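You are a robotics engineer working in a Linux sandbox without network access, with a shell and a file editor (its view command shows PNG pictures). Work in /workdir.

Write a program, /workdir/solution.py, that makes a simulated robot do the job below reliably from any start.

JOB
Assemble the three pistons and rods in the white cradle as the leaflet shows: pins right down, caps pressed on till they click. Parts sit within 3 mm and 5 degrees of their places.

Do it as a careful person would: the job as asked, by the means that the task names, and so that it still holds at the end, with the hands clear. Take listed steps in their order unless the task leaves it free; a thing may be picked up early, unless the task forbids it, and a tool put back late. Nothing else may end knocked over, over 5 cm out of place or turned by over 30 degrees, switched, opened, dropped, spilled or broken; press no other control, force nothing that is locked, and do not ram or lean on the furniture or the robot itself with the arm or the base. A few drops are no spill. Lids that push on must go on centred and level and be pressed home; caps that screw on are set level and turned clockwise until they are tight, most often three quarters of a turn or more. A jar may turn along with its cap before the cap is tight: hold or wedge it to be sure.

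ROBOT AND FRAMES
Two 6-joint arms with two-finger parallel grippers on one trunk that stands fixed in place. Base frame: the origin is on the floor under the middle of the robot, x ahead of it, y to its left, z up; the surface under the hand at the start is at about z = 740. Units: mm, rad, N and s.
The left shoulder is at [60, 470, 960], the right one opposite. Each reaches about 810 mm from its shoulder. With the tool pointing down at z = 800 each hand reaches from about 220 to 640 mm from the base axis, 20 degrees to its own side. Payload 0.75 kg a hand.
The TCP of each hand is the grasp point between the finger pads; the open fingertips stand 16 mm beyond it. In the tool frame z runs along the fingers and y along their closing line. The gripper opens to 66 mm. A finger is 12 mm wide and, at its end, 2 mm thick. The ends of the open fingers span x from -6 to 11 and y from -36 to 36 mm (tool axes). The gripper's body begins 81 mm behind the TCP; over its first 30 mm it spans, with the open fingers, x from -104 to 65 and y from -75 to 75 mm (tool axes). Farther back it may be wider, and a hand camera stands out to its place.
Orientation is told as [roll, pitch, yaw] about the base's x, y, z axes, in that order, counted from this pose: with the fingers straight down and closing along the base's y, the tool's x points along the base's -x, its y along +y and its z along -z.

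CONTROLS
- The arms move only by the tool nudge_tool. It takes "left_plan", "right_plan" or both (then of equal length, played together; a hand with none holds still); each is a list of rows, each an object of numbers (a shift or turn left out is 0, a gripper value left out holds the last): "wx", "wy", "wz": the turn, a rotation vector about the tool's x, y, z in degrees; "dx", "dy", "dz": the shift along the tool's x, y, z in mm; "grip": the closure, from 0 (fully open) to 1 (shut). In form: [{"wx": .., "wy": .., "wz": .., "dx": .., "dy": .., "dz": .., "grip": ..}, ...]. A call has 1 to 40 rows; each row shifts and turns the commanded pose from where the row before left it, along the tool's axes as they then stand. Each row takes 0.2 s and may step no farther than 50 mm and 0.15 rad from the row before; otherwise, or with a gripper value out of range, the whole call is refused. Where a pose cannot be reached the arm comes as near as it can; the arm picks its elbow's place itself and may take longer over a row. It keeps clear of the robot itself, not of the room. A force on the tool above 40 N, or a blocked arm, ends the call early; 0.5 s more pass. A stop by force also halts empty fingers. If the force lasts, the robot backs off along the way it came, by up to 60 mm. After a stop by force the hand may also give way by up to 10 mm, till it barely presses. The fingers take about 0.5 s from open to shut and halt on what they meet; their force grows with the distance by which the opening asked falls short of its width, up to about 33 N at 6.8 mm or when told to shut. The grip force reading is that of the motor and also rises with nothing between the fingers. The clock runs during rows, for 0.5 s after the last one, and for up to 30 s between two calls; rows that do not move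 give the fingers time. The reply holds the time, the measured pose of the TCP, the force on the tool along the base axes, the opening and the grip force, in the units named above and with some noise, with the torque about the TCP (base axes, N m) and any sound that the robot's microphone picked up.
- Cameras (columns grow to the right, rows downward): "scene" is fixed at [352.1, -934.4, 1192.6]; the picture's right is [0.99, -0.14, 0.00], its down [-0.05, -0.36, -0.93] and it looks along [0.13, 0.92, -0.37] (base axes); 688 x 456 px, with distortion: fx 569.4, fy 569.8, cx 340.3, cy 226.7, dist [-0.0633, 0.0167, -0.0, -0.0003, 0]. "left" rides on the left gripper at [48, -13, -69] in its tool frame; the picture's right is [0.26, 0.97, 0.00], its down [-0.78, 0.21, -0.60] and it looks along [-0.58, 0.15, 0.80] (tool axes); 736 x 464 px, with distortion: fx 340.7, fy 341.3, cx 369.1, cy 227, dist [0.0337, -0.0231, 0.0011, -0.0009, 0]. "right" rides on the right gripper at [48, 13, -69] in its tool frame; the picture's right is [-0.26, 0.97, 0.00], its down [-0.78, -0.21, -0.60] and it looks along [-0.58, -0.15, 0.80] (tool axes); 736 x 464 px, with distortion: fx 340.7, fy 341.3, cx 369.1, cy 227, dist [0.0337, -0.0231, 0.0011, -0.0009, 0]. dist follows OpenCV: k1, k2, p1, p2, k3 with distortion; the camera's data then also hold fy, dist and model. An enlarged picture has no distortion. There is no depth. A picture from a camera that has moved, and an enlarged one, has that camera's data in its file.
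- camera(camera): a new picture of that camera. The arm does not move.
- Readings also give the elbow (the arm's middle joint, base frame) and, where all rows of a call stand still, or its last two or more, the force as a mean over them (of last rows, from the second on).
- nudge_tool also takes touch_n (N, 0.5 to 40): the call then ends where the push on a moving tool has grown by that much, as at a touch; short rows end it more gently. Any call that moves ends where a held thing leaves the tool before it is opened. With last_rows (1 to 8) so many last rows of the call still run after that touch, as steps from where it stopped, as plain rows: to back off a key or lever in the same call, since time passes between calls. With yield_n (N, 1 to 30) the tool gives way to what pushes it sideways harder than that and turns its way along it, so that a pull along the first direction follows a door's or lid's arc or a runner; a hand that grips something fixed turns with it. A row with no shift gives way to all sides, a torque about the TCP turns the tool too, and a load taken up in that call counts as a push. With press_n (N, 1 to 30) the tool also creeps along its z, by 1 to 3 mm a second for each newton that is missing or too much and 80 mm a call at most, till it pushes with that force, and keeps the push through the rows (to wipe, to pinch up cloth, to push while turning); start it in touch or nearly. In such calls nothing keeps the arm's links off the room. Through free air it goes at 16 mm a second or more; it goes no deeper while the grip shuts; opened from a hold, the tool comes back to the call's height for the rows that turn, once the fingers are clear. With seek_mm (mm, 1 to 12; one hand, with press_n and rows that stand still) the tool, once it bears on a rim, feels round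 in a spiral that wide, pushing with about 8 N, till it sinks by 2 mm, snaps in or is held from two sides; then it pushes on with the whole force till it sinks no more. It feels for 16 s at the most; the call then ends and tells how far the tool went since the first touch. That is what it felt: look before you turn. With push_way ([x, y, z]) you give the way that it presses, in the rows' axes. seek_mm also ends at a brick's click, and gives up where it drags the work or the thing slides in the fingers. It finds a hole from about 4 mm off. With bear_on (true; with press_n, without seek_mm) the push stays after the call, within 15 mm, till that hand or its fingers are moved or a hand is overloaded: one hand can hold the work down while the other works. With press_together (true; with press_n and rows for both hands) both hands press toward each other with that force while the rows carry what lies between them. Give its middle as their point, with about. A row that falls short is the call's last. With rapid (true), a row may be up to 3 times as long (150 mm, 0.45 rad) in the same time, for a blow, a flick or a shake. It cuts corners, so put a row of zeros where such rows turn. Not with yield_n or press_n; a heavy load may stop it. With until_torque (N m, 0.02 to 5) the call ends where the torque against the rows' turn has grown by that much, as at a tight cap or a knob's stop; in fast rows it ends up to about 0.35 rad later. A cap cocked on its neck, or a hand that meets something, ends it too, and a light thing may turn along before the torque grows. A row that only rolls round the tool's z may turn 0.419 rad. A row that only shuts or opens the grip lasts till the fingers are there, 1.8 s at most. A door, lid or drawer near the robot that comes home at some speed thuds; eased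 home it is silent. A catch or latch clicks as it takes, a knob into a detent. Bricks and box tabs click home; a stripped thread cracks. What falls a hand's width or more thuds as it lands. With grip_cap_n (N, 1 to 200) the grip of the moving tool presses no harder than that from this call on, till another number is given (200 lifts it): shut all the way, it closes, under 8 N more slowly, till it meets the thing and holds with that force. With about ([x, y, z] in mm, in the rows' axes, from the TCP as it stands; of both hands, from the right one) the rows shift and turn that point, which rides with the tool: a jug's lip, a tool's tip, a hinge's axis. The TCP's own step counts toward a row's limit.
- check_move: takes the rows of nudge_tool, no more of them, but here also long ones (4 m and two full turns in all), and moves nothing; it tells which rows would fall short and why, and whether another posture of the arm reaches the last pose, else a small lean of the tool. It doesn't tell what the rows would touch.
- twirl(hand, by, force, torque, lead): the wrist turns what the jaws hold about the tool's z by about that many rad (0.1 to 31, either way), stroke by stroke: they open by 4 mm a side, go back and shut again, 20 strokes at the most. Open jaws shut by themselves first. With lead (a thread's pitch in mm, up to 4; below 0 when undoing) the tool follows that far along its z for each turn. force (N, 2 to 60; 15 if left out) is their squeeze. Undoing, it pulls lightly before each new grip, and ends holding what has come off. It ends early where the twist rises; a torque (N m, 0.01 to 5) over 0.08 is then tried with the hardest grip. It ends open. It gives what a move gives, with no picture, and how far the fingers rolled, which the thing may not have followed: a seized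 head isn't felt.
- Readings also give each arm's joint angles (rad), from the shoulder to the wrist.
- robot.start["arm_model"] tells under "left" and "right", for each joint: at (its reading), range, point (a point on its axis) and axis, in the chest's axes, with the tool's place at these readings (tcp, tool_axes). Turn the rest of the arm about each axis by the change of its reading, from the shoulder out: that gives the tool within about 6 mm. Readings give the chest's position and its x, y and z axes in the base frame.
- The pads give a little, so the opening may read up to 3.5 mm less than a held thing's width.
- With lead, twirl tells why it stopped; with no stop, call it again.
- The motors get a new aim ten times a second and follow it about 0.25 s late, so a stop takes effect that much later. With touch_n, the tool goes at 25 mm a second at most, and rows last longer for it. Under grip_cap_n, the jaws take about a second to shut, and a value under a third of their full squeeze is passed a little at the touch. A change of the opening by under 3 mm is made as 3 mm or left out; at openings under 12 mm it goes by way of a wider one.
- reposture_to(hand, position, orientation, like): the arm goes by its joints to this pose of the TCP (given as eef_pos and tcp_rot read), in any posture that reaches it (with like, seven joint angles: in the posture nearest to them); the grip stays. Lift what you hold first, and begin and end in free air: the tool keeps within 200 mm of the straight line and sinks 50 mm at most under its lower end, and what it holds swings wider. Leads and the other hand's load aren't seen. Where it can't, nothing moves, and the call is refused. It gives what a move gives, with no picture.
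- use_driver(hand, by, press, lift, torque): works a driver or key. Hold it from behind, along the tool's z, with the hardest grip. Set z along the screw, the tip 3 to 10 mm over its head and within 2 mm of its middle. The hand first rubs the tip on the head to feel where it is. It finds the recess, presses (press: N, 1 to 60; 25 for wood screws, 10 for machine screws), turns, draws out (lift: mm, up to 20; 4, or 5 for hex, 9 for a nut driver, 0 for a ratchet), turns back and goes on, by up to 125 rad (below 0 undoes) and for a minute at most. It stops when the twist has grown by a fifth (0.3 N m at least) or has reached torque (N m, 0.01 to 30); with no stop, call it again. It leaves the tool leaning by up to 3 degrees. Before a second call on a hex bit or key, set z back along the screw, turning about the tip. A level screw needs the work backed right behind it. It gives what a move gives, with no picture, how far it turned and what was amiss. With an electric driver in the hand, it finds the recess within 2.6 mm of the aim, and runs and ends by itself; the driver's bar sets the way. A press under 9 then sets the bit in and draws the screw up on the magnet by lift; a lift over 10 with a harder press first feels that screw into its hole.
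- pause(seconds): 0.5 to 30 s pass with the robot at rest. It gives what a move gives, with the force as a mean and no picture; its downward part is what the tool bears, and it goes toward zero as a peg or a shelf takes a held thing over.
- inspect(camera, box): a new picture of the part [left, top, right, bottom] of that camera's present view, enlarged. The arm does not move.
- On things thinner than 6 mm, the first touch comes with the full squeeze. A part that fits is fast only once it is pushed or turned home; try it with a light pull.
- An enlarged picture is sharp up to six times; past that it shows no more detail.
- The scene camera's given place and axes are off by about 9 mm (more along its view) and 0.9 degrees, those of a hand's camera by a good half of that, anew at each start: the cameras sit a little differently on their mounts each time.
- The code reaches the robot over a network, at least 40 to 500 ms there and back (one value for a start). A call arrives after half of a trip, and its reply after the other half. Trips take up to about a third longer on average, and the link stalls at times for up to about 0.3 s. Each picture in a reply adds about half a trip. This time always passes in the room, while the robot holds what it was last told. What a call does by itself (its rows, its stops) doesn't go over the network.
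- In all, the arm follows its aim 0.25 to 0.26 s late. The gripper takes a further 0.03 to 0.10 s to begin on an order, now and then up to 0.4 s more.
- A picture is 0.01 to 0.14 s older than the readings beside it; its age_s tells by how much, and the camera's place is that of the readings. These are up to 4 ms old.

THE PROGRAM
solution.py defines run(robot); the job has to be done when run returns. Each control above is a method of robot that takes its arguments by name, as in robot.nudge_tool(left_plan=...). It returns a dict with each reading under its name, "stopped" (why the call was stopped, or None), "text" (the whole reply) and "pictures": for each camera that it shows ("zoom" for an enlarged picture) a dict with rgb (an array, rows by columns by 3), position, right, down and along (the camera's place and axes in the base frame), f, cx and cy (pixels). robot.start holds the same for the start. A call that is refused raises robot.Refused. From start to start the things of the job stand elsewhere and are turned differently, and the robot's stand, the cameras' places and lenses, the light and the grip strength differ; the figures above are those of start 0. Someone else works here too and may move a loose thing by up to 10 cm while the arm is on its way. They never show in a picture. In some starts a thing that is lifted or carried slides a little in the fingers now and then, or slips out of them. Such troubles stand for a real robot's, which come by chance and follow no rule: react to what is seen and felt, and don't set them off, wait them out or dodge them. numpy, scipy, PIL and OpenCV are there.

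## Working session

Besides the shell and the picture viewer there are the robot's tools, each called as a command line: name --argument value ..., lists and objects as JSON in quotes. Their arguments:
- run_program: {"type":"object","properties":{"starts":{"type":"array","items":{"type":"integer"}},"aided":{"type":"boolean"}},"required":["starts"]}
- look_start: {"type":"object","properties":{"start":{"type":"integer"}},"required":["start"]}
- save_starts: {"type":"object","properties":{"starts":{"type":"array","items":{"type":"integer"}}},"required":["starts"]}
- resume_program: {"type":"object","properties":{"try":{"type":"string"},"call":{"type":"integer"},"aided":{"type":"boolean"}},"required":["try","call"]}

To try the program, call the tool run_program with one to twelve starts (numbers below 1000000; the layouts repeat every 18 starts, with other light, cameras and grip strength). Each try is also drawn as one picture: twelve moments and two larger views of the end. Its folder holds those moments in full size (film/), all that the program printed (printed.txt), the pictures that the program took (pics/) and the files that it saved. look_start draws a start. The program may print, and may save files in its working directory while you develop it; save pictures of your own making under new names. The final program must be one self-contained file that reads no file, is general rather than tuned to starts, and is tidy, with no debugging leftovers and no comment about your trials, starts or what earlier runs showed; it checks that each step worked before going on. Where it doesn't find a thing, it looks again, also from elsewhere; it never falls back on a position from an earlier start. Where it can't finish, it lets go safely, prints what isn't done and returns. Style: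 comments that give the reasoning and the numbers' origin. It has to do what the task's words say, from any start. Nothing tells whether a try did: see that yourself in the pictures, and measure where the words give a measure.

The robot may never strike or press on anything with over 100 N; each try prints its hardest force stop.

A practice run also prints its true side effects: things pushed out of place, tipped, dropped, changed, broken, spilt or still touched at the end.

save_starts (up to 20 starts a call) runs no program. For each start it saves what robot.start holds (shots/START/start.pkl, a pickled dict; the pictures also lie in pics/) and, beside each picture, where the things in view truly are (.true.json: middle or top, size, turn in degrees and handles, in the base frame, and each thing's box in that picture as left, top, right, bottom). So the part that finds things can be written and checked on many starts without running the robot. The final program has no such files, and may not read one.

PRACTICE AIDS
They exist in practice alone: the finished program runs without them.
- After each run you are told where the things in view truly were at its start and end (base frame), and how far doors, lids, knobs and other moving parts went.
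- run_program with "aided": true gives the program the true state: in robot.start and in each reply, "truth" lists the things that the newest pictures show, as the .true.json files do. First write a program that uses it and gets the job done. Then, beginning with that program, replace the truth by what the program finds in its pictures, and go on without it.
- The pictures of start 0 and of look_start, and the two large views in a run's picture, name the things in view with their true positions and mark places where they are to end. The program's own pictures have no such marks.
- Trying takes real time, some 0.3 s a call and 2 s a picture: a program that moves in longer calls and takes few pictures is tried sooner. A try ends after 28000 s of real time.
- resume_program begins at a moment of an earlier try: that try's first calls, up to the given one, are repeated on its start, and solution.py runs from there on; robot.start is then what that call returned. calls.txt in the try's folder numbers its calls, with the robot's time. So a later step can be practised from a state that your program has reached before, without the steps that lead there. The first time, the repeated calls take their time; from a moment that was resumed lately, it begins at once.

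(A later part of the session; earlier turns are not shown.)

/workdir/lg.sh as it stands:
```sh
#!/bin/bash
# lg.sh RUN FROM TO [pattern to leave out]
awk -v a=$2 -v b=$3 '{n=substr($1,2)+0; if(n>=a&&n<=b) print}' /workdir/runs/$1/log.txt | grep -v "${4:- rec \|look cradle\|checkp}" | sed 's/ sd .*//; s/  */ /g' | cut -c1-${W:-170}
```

View /workdir/runs/048_start142/film.png

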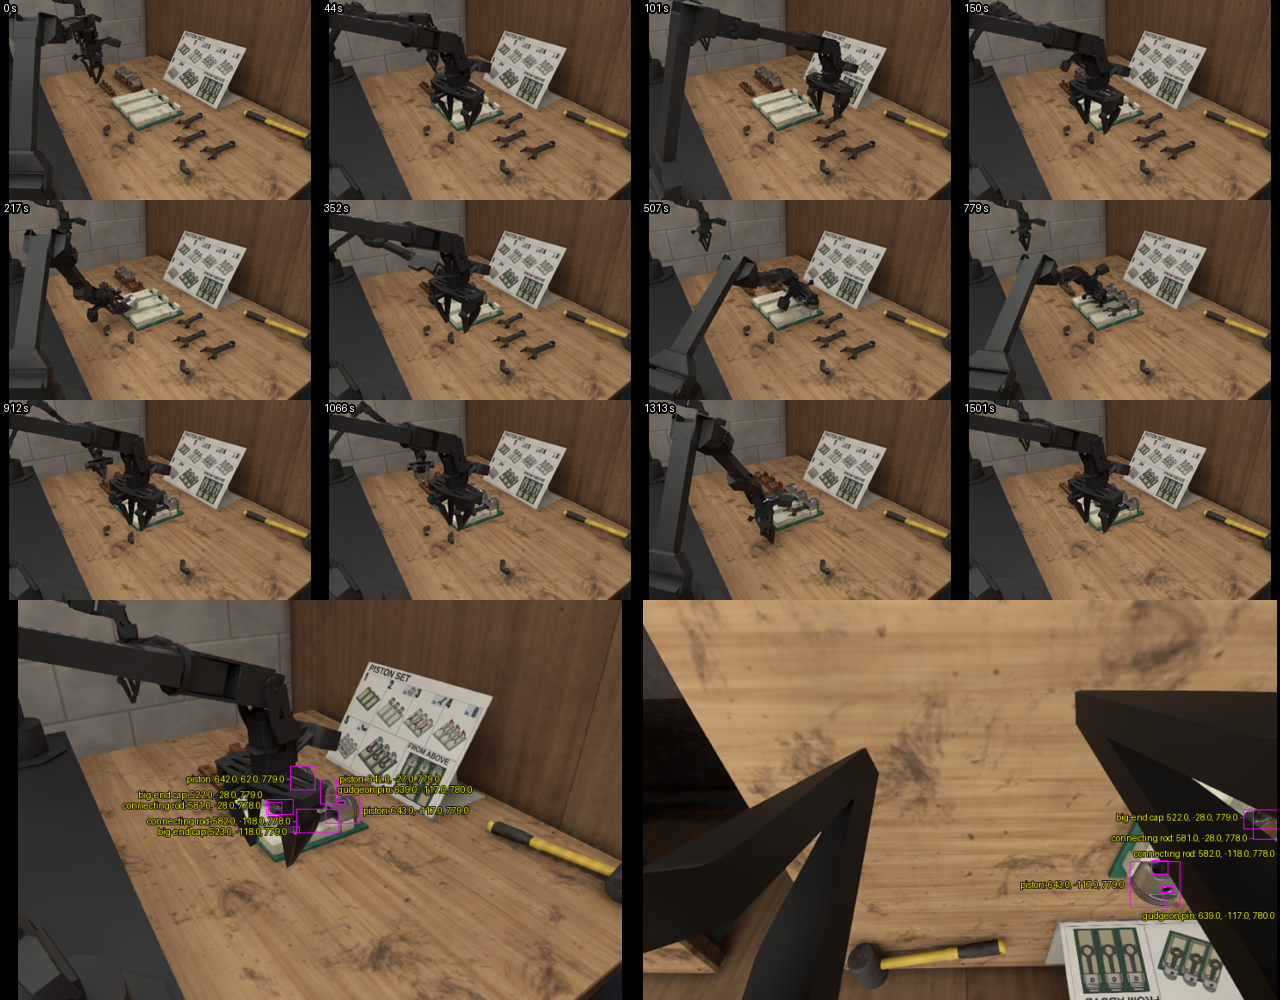

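```bash
cd /workdir && echo 141; ./lg.sh 048_start141 650 690; echo 142; ./lg.sh 048_start142 255 300; echo; ./lg.sh 048_start142 560 600; 
```

```text
141
[654] look piston share 0.82 shown 2115 [601.6 -15.6 779. ] [-0.1 -0.8 3.6] moved [-0.2 -0.09 -0.03 0. 0.07 0.01]
[655] bore 1.7331847 [ 0. -0. -0.5]
[655] sits pin 0 [ 0. -0. -0.5 0. 0. 0. ]
[655] sits cap 1 [-103.76 -285.98 -30.98 -0.09 -0.04 -13.98]
[655] plan cap 1 0.67 right x -6 z 2 lean 0 roll 0 [-209. 0. 8.3] [0. 0. 0.]
[657] look cap share 0.72 shown 358 [ 428.2 -221.3 748. ] [ -0.2 0.1 -10.6] moved [ 0.57 0.1 1.09 0.03 0.02 -0.27]
[660] creep [ 0. -0. -2.66] 0 [ 3.5 -0.54 -6.57] -5 [-1.26 0.21 -0.34] [ -7. -16. -5. 2. 0. -4.]
[661] creep [ 0.87 -1.27 -2.63] 0 [ 2.85 1.38 -3.67] -3 [ 0.15 0.9 -0.07] [ -5. -16. -7. 0. -2. -2.]
[662] creep [ 2.52 -0. -2.28] 0 [ 0.64 0.06 -1.16] -3 [0.11 1.06 0.17] [ -5. -15. -8. 2. 0. -4.]
[663] creep [ 0. -0. -2.98] 0 [ 1.47 0.52 -11.85] -3 [ 0.05 0.97 -0.51] [ -5. -14. -8. 2. -2. -4.]
[664] creep [ 0. -0. -2.96] 0 [ 1.08 0.1 -7.53] -4 [-0.51 0.84 0.86] [ -6. -19. -5. 2. -0. -4.]
[665] creep [ 0. -0. -2.96] 0 [ 0.35 -0.24 -5.62] -4 [-1.3 0.97 -0.19] [ -5. -17. -4. 2. -0. -4.]
[666] creep [-0. -0. -3.03] 0 [ 0.03 -0.38 -3. ] -4 [-1.64 1.04 -0.61] [ -5. -16. -4. 2. 1. -3.]
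[667] creep [-0. -0. -2.1] 0 [-0.27 -0.49 -0.9 ] -4 [-1.95 1.12 -0.6 ] [ -5. -17. -2. 2. 0. -3.]
[667] at grasp [-0.27 -0.49 -0.9 ] [-0.08 0.53 -0.92 -0.06 -0.31 -0.21]
[668] shut 54.2 [-0.18 0.55 -0.72 -0.06 -0.31 -0.21]
[670] look cap share 0.70 shown 354 [ 428.3 -220.8 783.7] [ -0.9 3.7 -10.7] moved [ 0.42 0.04 -0.78 -0.82 3.82 -0.26]
[670] hold [-3.3 -0.3 18.9] [ 179.2 3.8 -179.8]
[671] TEXT ['stopped in row 20 (right hand): the held thing left the tool; the commanded pose is now the measured one']
[672] TROUBLE the right arm was stopped: stopped in row 20 (right hand): the held thing left the tool; the commanded pose is now the measured one
[676] found cap [420.8 -19.8 747.6] [0. 0. 8.5] False False
[676] sits cap 1 [-97.82 -84.48 -30.13 0.08 -0.18 4.85]
[676] plan cap 1 1.0 left x -7 z -2 lean150 roll 0 [-81.9 90.4 36.4] [0. 0. 0.3]
[681] look cap share 0.77 shown 694 [420.5 -19.7 747.7] [-179.8 0.2 8.9] moved [-0.27 -0.19 -0.17 0.14 -0.2 -0.4 ]
[684] creep [ 2.02 1.6 -0. ] 0 [ 2.41 -0.54 -1.68] -1 [0.21 0.89 0.86] [ -5. -20. -1. -9. -5. 3.]
[685] creep [ 1.07 1.36 -0. ] 0 [-0.38 -0.5 -1.09] -2 [ 0.02 -0.24 1.45] [ -3. -24. 5. -9. -8. 5.]
[686] creep [ 0. -0. -2.99] 0 [ -0.64 -1.63 -11.69] -3 [-0.07 -0.97 0.87] [ -2. -26. 10. -10. -13. 8.]
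[687] creep [ 0. -0. -2.94] 0 [-0.32 -1.6 -8.85] -1 [ 0.04 -0.67 0.76] [ -2. -25. 10. -13. -13. 12.]
[688] creep [ 0.76 -0. -2.92] 0 [ 0.18 -1.6 -5.65] 1 [ 1.02 -0.21 1.05] [ -3. -22. 3. -12. -11. 11.]
[689] creep [ 1.27 -0. -2.88] 0 [-0.6 -0.66 -2.34] 2 [ 1.11 -0.51 1.48] [ -2. -21. -0. -11. -6. 10.]
[690] creep [ 0. -0. -1.64] 0 [-0.6 -0.56 -1.94] 2 [ 1.02 -0.46 0.24] [ -2. -19. 0. -12. -8. 12.]
142
[256] look piston share 0.83 shown 2164 [459.9 -21. 788.6] [ -0.8 -14.8 1.8] moved [ 0.09 -0.91 0.33 -0.76 -0.11 -0.1 ]
[256] sits piston -1 [-157.55 89.19 10.24 -0.75 -14.9 -0.18]
[256] plan piston -1 0.95 right x 41 z 0 lean 40 roll 0 spun [ 0.6 -90. 37.7] [0. 0. 0.]
[261] look piston share 0.85 shown 2340 [459.6 -21. 789.2] [ -0.6 -14.8 2. ] moved [ 0.37 -0.1 0.08 0.23 0.06 0.23]
[263] creep [ 0. -1.55 -2.47] 0 [ 3.5 0.16 -3.82] -8 [-0.1 -0.24 0.5 ] [ -8. -11. -14. -7. -2. 7.]
[264] creep [ 1.38 -1.86 -2.08] 0 [ 1.52 1.29 -1.98] -10 [1.26 0.18 0.26] [ -7. -5. -24. -2. 2. 2.]
[265] creep [ 1.32 -0. -1.39] 0 [ 0.65 -0.13 -0.61] -9 [0.91 0.21 0.24] [ -7. -6. -24. 1. 3. -2.]
[266] creep [ 0. -0. -2.98] 0 [ 0.18 1.22 -10.04] -10 [0.83 1.3 0.82] [ -4. -8. -21. -1. 4. 4.]
[267] creep [ 0. 0. -3.01] 0 [ 0.26 1.8 -7.88] -6 [ 1.37 1.52 -0.02] [ -4. -6. -21. -5. 0. 4.]
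[268] creep [ 1.24 0. -2.95] 0 [-0.47 0.35 -5.28] -7 [ 1. 1.42 -0.37] [ -4. -6. -20. -4. 2. 4.]
[269] creep [-0. 0. -3.06] 0 [-0.32 0.38 -2.01] -7 [ 1.1 1.3 -0.15] [ -4. -6. -20. -4. 2. 4.]
[270] creep [ 0. 0. -1.4] 0 [-0.31 0.39 -1.6 ] -7 [ 1.1 1.3 -1.14] [ -4. -4. -21. -6. 2. 6.]
[271] creep [ 0. 0. -1.12] 0 [-0.25 0.38 0.56] -9 [ 1.13 1.24 -0.11] [ -4. -5. -22. -3. 4. 4.]
[271] at grasp [-0.25 0.38 0.56] [-0.21 0.48 0.49 0.21 -0.4 -0.62]
[272] shut 57.2 [ 0.12 0.17 1.07 0.06 -0.4 -0.39]
[273] TEXT ['stopped in row 8 (right hand): the held thing left the tool; the commanded pose is now the measured one']
[274] TROUBLE the right arm was stopped: stopped in row 8 (right hand): the held thing left the tool; the commanded pose is now the measured one
[278] found piston [473.1 -34.2 787.7] [ -0.2 -14.6 8.9] False False
[278] sits piston -1 [-144.14 74.84 8.56 0.54 -14.66 7.03]
[278] plan piston -1 0.94 right x 41 z 0 lean 40 roll 0 spun [ 0.6 -90. 37.7] [0. 0. 0.]
[281] look piston share 0.60 shown 2331 [472.8 -35.1 788.9] [ -0.7 -14.2 7.7] moved [-0.12 -0.79 1.27 -0.8 0.32 -1.2 ]
[281] look piston share 0.76 shown 2308 [472.9 -35.7 788.7] [ -4.8 -13.8 7.8] moved [-0.11 -1.4 1.09 -4.79 0.84 -1.06]
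[281] look piston share 0.76 shown 2311 [472.9 -35.6 788.7] [ -4.7 -13.8 7.8] moved [-0.09 -1.38 1.05 -4.72 0.81 -1.06]
[283] creep [ 0. -0. -2.62] 0 [ 3.07 -0.09 -5.64] 0 [ 0.33 1.22 -0.98] [ -5. -10. -10. -12. -4. 5.]
[284] creep [ 1.07 -1.07 -2.68] 0 [ 3.23 0.31 -2.04] -4 [ 1.81 0.23 -0.06] [ -6. -7. -18. -11. -3. 7.]
[285] creep [ 1.95 -2.44 -1.81] 0 [-0.38 0.22 0.73] -2 [1.73 0.78 0.9 ] [ -5. -9. -18. -7. -1. -0.]
[286] creep [ 0. 0. -2.99] 0 [ 0.22 0.96 -9.91] -4 [1.68 0.67 0.28] [ -5. -8. -19. -6. -0. 3.]
[287] creep [ 0. 0. -2.98] 0 [ 0.28 1.07 -7.44] -5 [ 1.8 0.68 -0.23] [ -5. -6. -20. -6. 1. 4.]
[288] creep [ 0. 0. -2.95] 0 [ 0.49 1.74 -3.84] -2 [2.48 0.87 0.42] [ -5. -6. -20. -10. -1. 5.]
[289] creep [ 1.65 0. -2.86] 0 [-0.75 -0.89 -0.16] -2 [1.25 0.48 1.23] [ -6. -12. -13. -9. -2. 4.]
[289] at grasp [-0.75 -0.89 -0.16] [ 0.79 -0.76 0.52 -0.01 -0.41 -0.25]
[290] shut 57.2 [ 1.14 -0.99 1.18 0.27 -0.28 -0.43]
[292] look piston share 0.70 shown 982 [473.3 -33.9 827.4] [ -4.1 -12.9 8.2] moved [-0.83 -0.16 1.52 0.49 1.03 -0.01]
[292] hold [30. 0.2 8.1] [179.3 -41. 0.4]
[295] look piston share 0.82 shown 1987 [ 619.9 -103.3 813.7] [0.1 1. 1.9] moved [-0.94 0.43 0.99 -0.26 0.85 0.15]
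[295] hold [30.4 0.1 7.7] [179.7 -41.8 0.1]
[297] creep [ 0.79 -1.32 -2.58] 0 [ 3.5 0.93 -4.35] 0 [0.99 2.37 3.15] [ -5. -15. -25. -5. 2. -4.]
[298] creep [ 2.72 -0.48 -2.42] 0 [ 1.03 -1.29 -2.86] -5 [0.4 1.69 2.23] [ -5. -11. -33. -3. 11. -5.]
[299] creep [-0. -1.57 -2.7 ] 0 [ 0.09 -2.13 -0.49] -4 [-0.85 0.04 1.89] [ -8. -21. -9. -12. -4. 5.]
[300] creep [-0. -1.2 -0. ] 0 [ 0.2 -2.13 -0.39] -4 [-0.77 -1.22 2. ] [-10. -21. -11. -11. -5. 2.]

[563] look piston share 0.77 shown 2065 [614. 76.2 778.3] [-0.2 -1. 1.8] moved [0.13 0.05 0.03 0.05 0.05 0.01]
[564] bore 1.7095035 [-0.25 0.43 0.5 ]
[564] sits pin 1 [-0.25 0.43 0.5 0. 0. 0. ]
[564] sits pin -1 [-151.33 368.69 -15.9 -0.09 0.05 -0. ]
[564] plan pin -1 0.66 left x -4 z 10 lean-50 roll 0 [-150.5 0. 47.1] [0. 0. 0.]
[566] look pin share 0.95 shown 131 [479.3 260.8 762.8] [ 0.1 0.1 90. ] moved [-0.7 -1.5 0.32 -0.02 0.08 -0.1 ]
[568] creep [ 0. -0. -2.76] 0 [ 2.14 -2.32 -4.84] -5 [-0.23 -0.08 0.17] [ 1. -9. -15. 2. 10. -4.]
[569] creep [ 1.55 -1.45 -2.37] 0 [ 1.04 -1.83 -2.07] -4 [ 0.16 -1.15 0.57] [ 4. -9. -16. 3. 8. -2.]
[570] creep [ 0.86 -1.2 -1.45] 0 [ 0.12 -1.34 -0.09] -4 [ 0.05 -1.95 1.11] [ 6. -11. -16. 4. 8. 0.]
[571] creep [ 0. -0. -2.97] 0 [ 1.17 -0.21 -10.3 ] -3 [-0.03 -0.73 0.92] [ 2. -10. -16. 4. 11. -1.]
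[572] creep [ 0. 0. -3.05] 0 [ 1.37 -0.38 -7.87] -1 [ 0.19 -0.87 0.31] [ 3. -9. -16. 6. 9. -1.]
[573] creep [ 0. 0. -2.97] 0 [ 1.05 0.04 -5.02] -2 [-0.17 -0.49 0.2 ] [ 2. -10. -13. 7. 9. -6.]
[574] creep [ 0. 0. -2.98] 0 [ 0.72 -0.12 -2.08] -2 [-0.48 -0.68 0.15] [ 3. -10. -12. 8. 8. -6.]
[575] creep [ 0. -0. -1.46] 0 [ 0.62 -0.09 -1.64] 0 [-0.58 -0.66 -0.87] [ 3. -9. -12. 7. 6. -4.]
[576] creep [ 0. -0. -1.15] 0 [ 0.84 -0.01 0.39] -3 [-0.38 -0.56 0.02] [ 3. -10. -14. 2. 9. -1.]
[576] at grasp [ 0.84 -0.01 0.39] [-0.21 0.93 0.22 0.37 -0.38 0.13]
[577] shut 13.3 [ 0.32 0.2 0.83 0.49 -0.19 0.29]
[578] TEXT ['stopped in row 8 (left hand): the held thing left the tool; the commanded pose is now the measured one']
[579] TROUBLE the left arm was stopped: stopped in row 8 (left hand): the held thing left the tool; the commanded pose is now the measured one
[583] found pin [477.8 261.9 762.7] [ 0. 0. -0.] False False
[583] sits pin -1 [-151.31 369.06 -15.69 -0.08 -0.01 -0. ]
[583] plan pin -1 0.66 left x -4 z 10 lean-50 roll 0 [-150.5 0. 47.1] [0. 0. 0.]
[585] look pin share 0.94 shown 131 [479.2 261.1 762.8] [ 0.1 0.1 89.9] moved [-0.81 -1.33 0.1 0.04 0.08 -0.03]
[588] creep [ 0. -0. -2.81] 0 [ 1.48 -2.12 -5.8 ] -2 [-0.4 -0.21 -1.29] [ 3. -5. -13. 5. 2. -8.]
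[589] creep [ 0. -0. -2.68] 0 [ 2.06 -1.78 -3.15] -1 [ 0.15 0.19 -1.33] [ 1. -4. -14. 6. 3. -10.]
[590] creep [ 2. -1.35 -2.31] 0 [ 0.74 -1.41 -0.52] -3 [ 0.8 -0.93 -1. ] [ 3. -3. -17. 8. 4. -10.]
[591] creep [ 0.62 -0.92 -0. ] 0 [-0.55 -1.03 -0.44] -1 [ 0.1 -1.62 -0.92] [ 5. -5. -14. 8. 1. -7.]
[592] creep [ 0. -0. -2.99] 0 [ 0.73 -0.8 -10.9 ] -1 [ 0.35 -1.26 -1.37] [ 5. -4. -14. 8. 0. -9.]
[593] creep [ 0. -0. -2.99] 0 [ 0.48 -0.86 -8.02] -3 [ 0.1 -1.34 -1.47] [ 4. -3. -15. 9. 3. -11.]
[594] creep [ 0. -0. -2.97] 0 [-0.01 -0.76 -4.97] -1 [-0.4 -1.29 -1.39] [ 4. -5. -10. 12. 1. -14.]
[595] creep [-0. -0. -2.96] 0 [ 0.13 -0.76 -2.39] -2 [-0.26 -1.28 -1.78] [ 5. -5. -13. 9. 1. -9.]
[596] creep [ 0. -0. -1.67] 0 [ 0.11 -0.54 -0.14] -2 [-0.3 -1.06 -1.2 ] [ 5. -7. -11. 9. 1. -11.]
[596] at grasp [ 0.11 -0.54 -0.14] [-0.17 0.14 -0.52 0.06 -0.24 -0.14]
[597] shut 13.3 [-0.37 -0.26 -0.12 0.02 -0.23 0.05]
[599] look pin share 0.86 shown 127 [479.8 260.5 799.2] [-0.3 0.1 89.5] moved [-0.79 -0.12 -0.2 0.15 0.75 0.06]
[599] hold [11.7 0.2 16.7] [-179.8 -49.2 179.8]
```

```bash
cd /workdir && echo 143; ./lg.sh 048_start143 95 135; echo; ./lg.sh 048_start143 440 475; echo 140;  ./lg.sh 048_start140 325 360
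```

```text
143
[97] look piston share 0.77 shown 2245 [448.9 -45.9 787.6] [ 0.2 -15.8 -0.5] moved [ 0.35 -0.79 -0.42 0.16 -1.09 -0.13]
[97] sits piston 0 [-157.57 -0.56 8.72 0.13 -15.76 -0.18]
[97] plan piston 0 0.73 right x 35 z -5 lean 44 roll 7 [-11.4 -0. 47.9] [0. 0. 0.]
[102] look piston share 0.74 shown 2005 [449.1 -45.6 788.8] [ 0.2 -15.8 -0.5] moved [-0.41 0.57 1.58 0. 0.13 -0.03]
[104] creep [ 2.75 -1.2 -0. ] 0 [ 2.55 0.82 -0.22] -1 [-0.94 -0.51 -0.02] [ -4. -5. -19. -7. 4. 2.]
[105] creep [ 1.4 -1.25 -0. ] 0 [0.55 1.14 0.08] 1 [-0.29 0.12 0.27] [ -3. -4. -22. -4. 4. -2.]
[106] creep [ 0. 0. -2.96] 0 [ 1.07 1.64 -9.91] 1 [-0.59 -0.07 0.33] [ -4. -6. -18. -10. 3. 6.]
[107] creep [ 0. -0. -2.92] 0 [ 0.57 1.44 -8.51] -2 [-1.02 0.25 -1.19] [ -2. -3. -18. -12. 5. 13.]
[108] creep [ 0. 0. -2.95] 0 [ 0.87 1.58 -4.02] 1 [-0.75 0.07 0.36] [ -3. -7. -17. -10. 3. 7.]
[109] creep [ 1.58 0. -2.77] 0 [ 0.51 0.97 -1.36] -4 [0.13 0.07 0.25] [ -3. -4. -26. 4. 4. -4.]
[110] creep [ 0.77 0. -0.95] 0 [-0.01 0.06 -0.17] -4 [-0.15 0.05 0.49] [ -3. -5. -24. 4. 4. -5.]
[110] at grasp [-0.01 0.06 -0.17] [-0.34 0.04 -0.03 0.15 0.7 -0.51]
[111] shut 57.0 [-0.72 1.05 0.49 0.23 0.72 -0.19]
[112] TEXT ['stopped in row 8 (right hand): the held thing left the tool; the commanded pose is now the measured one']
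[113] TROUBLE the right arm was stopped: stopped in row 8 (right hand): the held thing left the tool; the commanded pose is now the measured one
[117] found piston [444.9 -40.5 786.4] [ 0.4 -14.7 0.9] False False
[117] sits piston 0 [-161.93 4.42 8.43 0.63 -14.51 1.3 ]
[117] plan piston 0 0.73 right x 35 z -5 lean 44 roll 7 [-11.4 -0. 47.9] [0. 0. 0.]
[120] look piston share 0.76 shown 2019 [443.9 -40.5 788.2] [ 0.2 -15.2 0.7] moved [-0.56 0.03 1.97 -0.26 -0.53 -0.2 ]
[122] creep [ 1.48 -1.89 -1.81] 0 [ 2.41 1.14 -1.99] -2 [0.3 0.87 0.31] [ -6. -10. -18. -1. 0. -2.]
[123] creep [ 2.07 -1.38 -1.85] 0 [ 1.48 -0.37 -0.2 ] -1 [ 0.59 -0.47 0.25] [ -9. -9. -20. -0. -2. -7.]
[124] creep [ 0. -1.03 -0. ] 0 [ 0.11 -0.19 0.21] -2 [ 0.06 -0.22 0.66] [ -7. -10. -18. -1. 1. -6.]
[125] creep [ 0. -0. -2.99] 0 [ -0.3 1.53 -10.21] -1 [0.34 1. 0.25] [ -6. -9. -18. 1. 0. -6.]
[126] creep [ 0.67 0. -2.98] 0 [-0.5 1.25 -6.61] -2 [0.67 1.03 0.87] [ -5. -10. -20. 3. 1. -6.]
[127] creep [ 0.58 0. -2.98] 0 [-0.69 0.76 -3.5 ] -2 [0.72 0.95 1. ] [ -5. -10. -19. 2. 2. -5.]
[128] creep [ 0. 0. -3.] 0 [-0.59 0.68 -0.71] -2 [0.7 0.82 0.79] [ -6. -10. -19. 1. 2. -5.]
[128] at grasp [-0.59 0.68 -0.71] [-1.1 -0.6 0.12 0.01 0.48 -0.15]
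[129] shut 57.0 [-1.26 -0.29 0.27 -0.07 0.56 -0.06]
[131] look piston share 0.90 shown 886 [445.2 -40.6 823.9] [ 0.5 -15.3 0.4] moved [ 0.32 0.13 -0.58 -0.24 -0.75 -0.1 ]
[131] hold [27.9 -1.4 9.9] [169.5 42.8 172.8]
[134] look piston share 0.81 shown 1657 [595.1 -47.5 812.2] [ 0.1 -0. -0.2] moved [ 0.51 -0.12 0.53 0.1 0.25 0.23]
[134] hold [27.9 -1.3 10. ] [169.6 43.2 172.6]

[440] look rod share 0.81 shown 518 [ 646.2 -469.8 746.6] [ 0. -0.1 10.6] moved [-0.26 0.55 -0.22 -0.08 -0.17 -0.03]
[442] creep [ 0. 0. -2.7] 0 [ 1.77 2.98 -4.4 ] -2 [ 0.2 0.22 -0.51] [ 6. -13. -9. 1. -9. 4.]
[443] creep [ 1.19 2.08 -2.18] 0 [ 1.82 1.27 -1.18] -1 [1.47 0.59 0.54] [ 6. -13. -13. 1. -10. 2.]
[444] creep [ 1.25 0.92 -0. ] 0 [-0.36 0.7 -1.5 ] 0 [0.56 0.89 0.22] [ 7. -13. -12. 0. -6. 3.]
[445] creep [ 0. 0. -2.99] 0 [ 0.98 0.28 -11.79] -1 [ 0.91 0.5 -0.06] [ 6. -13. -10. 3. -11. 1.]
[446] creep [ 0. -0. -2.99] 0 [ -0.13 -0.47 -10.42] -1 [-0.19 -0.27 -1.68] [ 4. -11. -12. 3. -4. 0.]
[447] creep [-0. -0. -3.06] 0 [ 0.3 -0.36 -7.32] -1 [ 0.24 -0.15 -1.64] [ 4. -10. -12. 5. -6. -1.]
[448] creep [ 0. -0. -3.03] 0 [ 0.2 -0.37 -5.32] 1 [ 0.14 -0.16 -2.67] [ 5. -9. -11. 4. -9. -3.]
[449] creep [ 0. -0. -3.02] 0 [ 1.04 -0.68 -1.21] 4 [ 0.98 -0.46 -1.59] [ 4. -9. -13. 3. -8. -6.]
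[450] creep [ 0.74 -0. -0.85] 0 [ 1.58 -0.88 1.3 ] 4 [ 2.26 -0.65 0.07] [ 4. -10. -18. 3. -6. -6.]
[451] creep [ 1.12 -0. 0. ] 0 [-0.9 -0.74 0.28] 3 [ 0.9 -0.56 -0.95] [ 4. -10. -15. 3. -3. -4.]
[451] at grasp [-0.9 -0.74 0.28] [-0.78 0.59 0.76 0.13 0.13 0.1 ]
[452] shut 19.2 [-0.58 0.59 1.11 0.1 0.13 0.05]
[454] look rod share 0.75 shown 565 [ 645.8 -469.2 782.5] [-0.5 -0.5 11.3] moved [-0.15 -0.15 0.83 -0.29 -0.45 0.14]
[454] hold [39.1 -0. 12.1] [179.7 29.6 179.7]
[455] TEXT ['stopped in row 9 (right hand): the held thing left the tool; the commanded pose is now the measured one']
[456] TROUBLE the right arm was stopped: stopped in row 9 (right hand): the held thing left the tool; the commanded pose is now the measured one
[460] found rod [ 645.9 -455. 747.5] [0. 0.2 2.5] False False
[460] sits rod 0 [ 125.63 -403.78 -29.38 0.01 -0.01 2.85]
[460] plan rod 0 0.87 right x 42 z -2 lean 30 roll 0 [-83.7 0.3 36.4] [0. 0. 0.]
[462] look rod share 0.83 shown 514 [ 646.3 -455.2 746.9] [-0. -0. 2.4] moved [ 0.37 -0.22 -0.65 -0.03 -0.22 -0.15]
[465] creep [ 0. 0. -2.61] 0 [ 1.34 3.88 -6.74] 2 [-0.23 0.12 -2.12] [ 8. -9. -18. -3. 1. 4.]
[466] creep [ 0. 1.66 -2.49] 0 [ 2.21 2.88 -2.82] 3 [ 0.62 0.76 -0.69] [ 9. -11. -17. -3. -3. 4.]
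[467] creep [ 2.02 2.31 -0. ] 0 [-0.27 0.2 -3.13] 3 [ 0.11 0.44 -1. ] [ 8. -10. -18. -2. 0. 3.]
[468] creep [-0. 0. -2.19] 0 [ 0.26 0.28 -1.82] 2 [ 0.64 0.51 -1.88] [ 8. -8. -19. -5. -3. 6.]
[469] creep [ 0. 0. -1.28] 0 [ 0.19 0.28 -0.31] 4 [ 0.57 0.52 -1.65] [ 8. -9. -16. -2. -7. 2.]
[470] creep [ 0. 0. -2.99] 0 [ 0.15 -0.65 -9.63] 1 [-0.49 -0.42 -0.95] [ 6. -14. -11. -0. -6. 2.]
[471] creep [-0. -0. -3.07] 0 [-0.48 -0.52 -8.53] 1 [-1.12 -0.26 -2.92] [ 6. -11. -9. 4. -8. -1.]
[472] creep [-0. -0. -3.11] 0 [-1.24 -0.49 -6.16] 1 [-1.87 -0.21 -3.66] [ 6. -11. -9. 4. -5. -1.]
[473] creep [-0. -0. -3.16] 0 [-1.03 -0.37 -2.86] 2 [-1.67 -0.1 -3.53] [ 6. -11. -10. 4. -4. -1.]
[474] creep [-0. -0. -2.] 0 [-1.91 -0.45 -2.59] 1 [-2.55 -0.16 -5.26] [ 6. -8. -10. 3. -1. 0.]
[475] creep [-0. -0. -1.81] 0 [-1.58 -0.45 -0.48] 1 [-2.22 -0.17 -4.96] [ 6. -8. -10. 3. -3. 0.]
[475] at grasp [-1.58 -0.45 -0.48] [-1.5 0.45 0.35 0.21 -0.45 -0.08]
140
[325] look rod share 0.90 shown 803 [524. 71.5 777.1] [ 0. -0. 4.7] moved [ 1.11 -0.03 -0.01 0. -0.02 -0.14]
[325] look piston share 0.78 shown 2636 [606.1 78.7 778.9] [-0.7 -0.2 4.5] moved [-0.05 0.17 0.06 0.02 -0.1 -0. ]
[325] sits rod 1 [ 0.95 -0.43 0.03 0. -0.02 0.08]
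[325] sits rod -1 [ 78.37 -223.74 -30. 0.08 0.06 -0.2 ]
[325] plan rod -1 0.93 right x 42 z -2 lean 20 roll 0 [-82.3 -89.5 36.4] [0. 0. 0.]
[328] look rod share 0.81 shown 460 [ 633. -323.8 747.4] [ 0. -0.1 4.3] moved [-0.85 -0.26 -0.28 -0.02 -0.16 -0.09]
[330] creep [ 1.43 -0.9 -2.48] 0 [ 1.44 -1.17 -2.61] 1 [-0.43 -0.54 0.03] [ -3. -10. -22. -5. 5. 1.]
[331] creep [ 1.03 -1.46 -2.5 ] 0 [-0.23 -0.21 -0.1 ] 0 [-0.77 -0.64 0.03] [ -4. -13. -14. -2. -2. 0.]
[332] creep [ 0. -0. -3.] 0 [ 0.33 -0.17 -11.5 ] -1 [-1.22 -0.75 -1.36] [ -4. -12. -11. -4. -4. 1.]
[333] creep [-0. -0. -3.01] 0 [ 0.54 -0.2 -8.8 ] -1 [-1.02 -0.83 -1.67] [ -4. -11. -13. -5. -4. 2.]
[334] creep [ 0. -0. -2.99] 0 [ 1.09 -0.09 -4.98] -2 [-0.46 -0.87 -0.85] [ -4. -12. -12. -5. -6. 3.]
[335] creep [ 0. -0. -2.95] 0 [ 1.53 -0. -1.37] -2 [-0.02 -0.89 -0.19] [ -4. -13. -12. -6. -7. 4.]
[336] creep [ 1.03 -0. -0.96] 0 [ 0.5 -0.32 0.02] -2 [-0.05 -0.93 0.25] [ -4. -13. -15. -5. -3. 3.]
[336] at grasp [ 0.5 -0.32 0.02] [ 0.34 0.29 -0.11 -0.25 0.44 -0.03]
[337] shut 0.0 [ 0.13 0.25 0.19 -0.25 0.55 -0.02]
[338] TROUBLE the fingers did not close on the rod as they should
[338] sits rod -1 [ 77.52 -224.16 -29.99 0.06 -0.09 -0.29]
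[338] plan rod -1 0.65 right x 42 z -2 lean 20 roll 0 [-82.3 -89.5 36.4] [0. 0. 0.]
[340] look rod share 0.05 shown 395 [ 632. -325. 747.4] [ 0. -0.1 3.3] moved [-1.06 -1.13 -0.01 0. -0.02 -0.94]
[340] look rod share 0.04 shown 666 [ 651.1 -319.4 744.6] [ -2.9 -22.6 16.8] moved [ 18.36 3.09 -2.77 -0.38 -22.72 11.74]
[340] look rod share 0.06 shown 510 [ 644.7 -317.7 741.4] [ 3.9 -24.4 -9.2] moved [ 12.15 5.25 -6.02 0.93 -24.69 -12.41]
[340] look rod share 0.06 shown 593 [ 647.6 -310.8 779.3] [-1.4 22.5 2.5] moved [15.62 11.89 31.89 -1.05 22.65 -1.45]
[340] look rod share 0.03 shown 551 [ 649.9 -315.4 742.3] [ 8.4 -23.3 16. ] moved [ 17.45 7.18 -5.07 10.69 -22.22 13.28]
[340] look rod share 0.08 shown 570 [ 646.3 -311.9 742.5] [ 15.1 -19.4 -11.6] moved [ 14.15 10.87 -4.86 12.16 -21.08 -13.07]
[340] look rod share 0.06 shown 594 [ 646.1 -313. 778.6] [-12.8 22.7 0.3] moved [ 13.88 9.83 31.24 -11.83 23.09 -1.33]
[344] hunt [([764.0, -343.0], 1719, np.True_)]
[345] found rod [ 724.5 -346.9 747.3] [-0. -0. 4.9] False False
[345] TROUBLE the rod is not where it was
[345] sits rod -1 [ 166.91 -253.25 -30.21 0.03 -0.05 0.37]
[345] plan rod -1 0.48 right x 42 z -2 lean 40 roll 0 [-82.3 -89.5 36.4] [0. 0. 0.]
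[347] look rod share 0.71 shown 512 [ 724.8 -346.8 746.8] [ 0. -0.2 4.8] moved [ 0.25 0.07 -0.44 0.06 -0.12 -0.09]
[349] creep [ 1.5 -0. -2.57] 0 [ 2.29 0.03 -2.31] -4 [0.18 0.49 1.24] [ -1. -19. -7. -7. -4. 11.]
[350] creep [ 2.17 -0. -2.18] 0 [ 0.29 -0.33 -0.82] -1 [0.32 0.53 0.55] [ -2. -17. -9. -4. -5. 7.]
[351] creep [ 0. -0. -2.99] 0 [ 1.28 0.06 -11.52] -1 [ 0.36 0.71 -0.13] [ -1. -16. -9. -5. -6. 8.]
[352] creep [ 0. 0. -2.97] 0 [ 1.82 -0.05 -7.38] -3 [0.88 0.5 1.04] [ -1. -17. -8. -8. -8. 12.]
[353] creep [ 1.38 -0. -2.88] 0 [ 0.7 -0.36 -4.5 ] -1 [1.1 0.42 1.03] [ -2. -15. -14. -4. -2. 6.]
[354] creep [ 0. -0. -2.96] 0 [ 1.26 -0.15 -1.46] -3 [1.68 0.52 1.12] [ -1. -15. -13. -9. -7. 13.]
[355] creep [ 0.84 -0. -1.02] 0 [ 0.74 -0.45 -0.78] -3 [1.96 0.32 0.77] [ -2. -11. -21. -5. -2. 9.]
[355] at grasp [ 0.74 -0.45 -0.78] [-0.17 0.53 -0.99 0. 0.73 -0.21]
[356] shut 19.1 [-1.41 -0.36 0.06 -0. 0.7 0.2 ]
[358] look rod share 0.61 shown 450 [ 723.9 -348. 777.9] [-0.4 0.5 4.7] moved [ 0.73 0.03 0.06 -0.66 -0.7 -0.24]
[358] look rod share 0.61 shown 451 [ 723.9 -348. 777.9] [-0.4 0.4 4.7] moved [ 0.74 0.03 0.06 -0.66 -0.72 -0.24]
[358] look rod share 0.61 shown 445 [ 723.6 -348. 777.8] [-0.4 -0.9 5.5] moved [ 0.45 -0.01 -0.01 -0.63 -2.11 0.57]
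[358] look rod share 0.58 shown 454 [ 724.4 -347.5 777.5] [-2.5 0.6 4.2] moved [ 1.22 0.5 -0.25 -2.73 -0.59 -0.75]
[358] look rod share 0.15 shown 535 [ 733.4 -345.9 774.2] [ 2.6 -20.5 6.2] moved [ 10.45 1.22 -3.43 2.48 -21.68 1.81]
[358] look rod share 0.38 shown 456 [ 724.2 -347.9 782. ] [10.5 2.9 4.1] moved [ 0.98 0.08 4.21 10.3 1.67 -0.97]
[358] look rod share 0.61 shown 443 [ 723.6 -348. 777.8] [-0.5 -0.9 5.5] moved [ 0.45 0. -0.02 -0.74 -2.12 0.56]
[358] hold [36. -0. 13.5] [179.1 39.3 179.7]
[360] look rod share 0.69 shown 450 [ 494.1 -112. 807.5] [ 0.7 -0.4 5.1] moved [-0.2 -0.32 0.06 0.49 -0.33 0.35]
[360] hold [36.1 -0. 13.2] [179.8 38.9 179.8]
```

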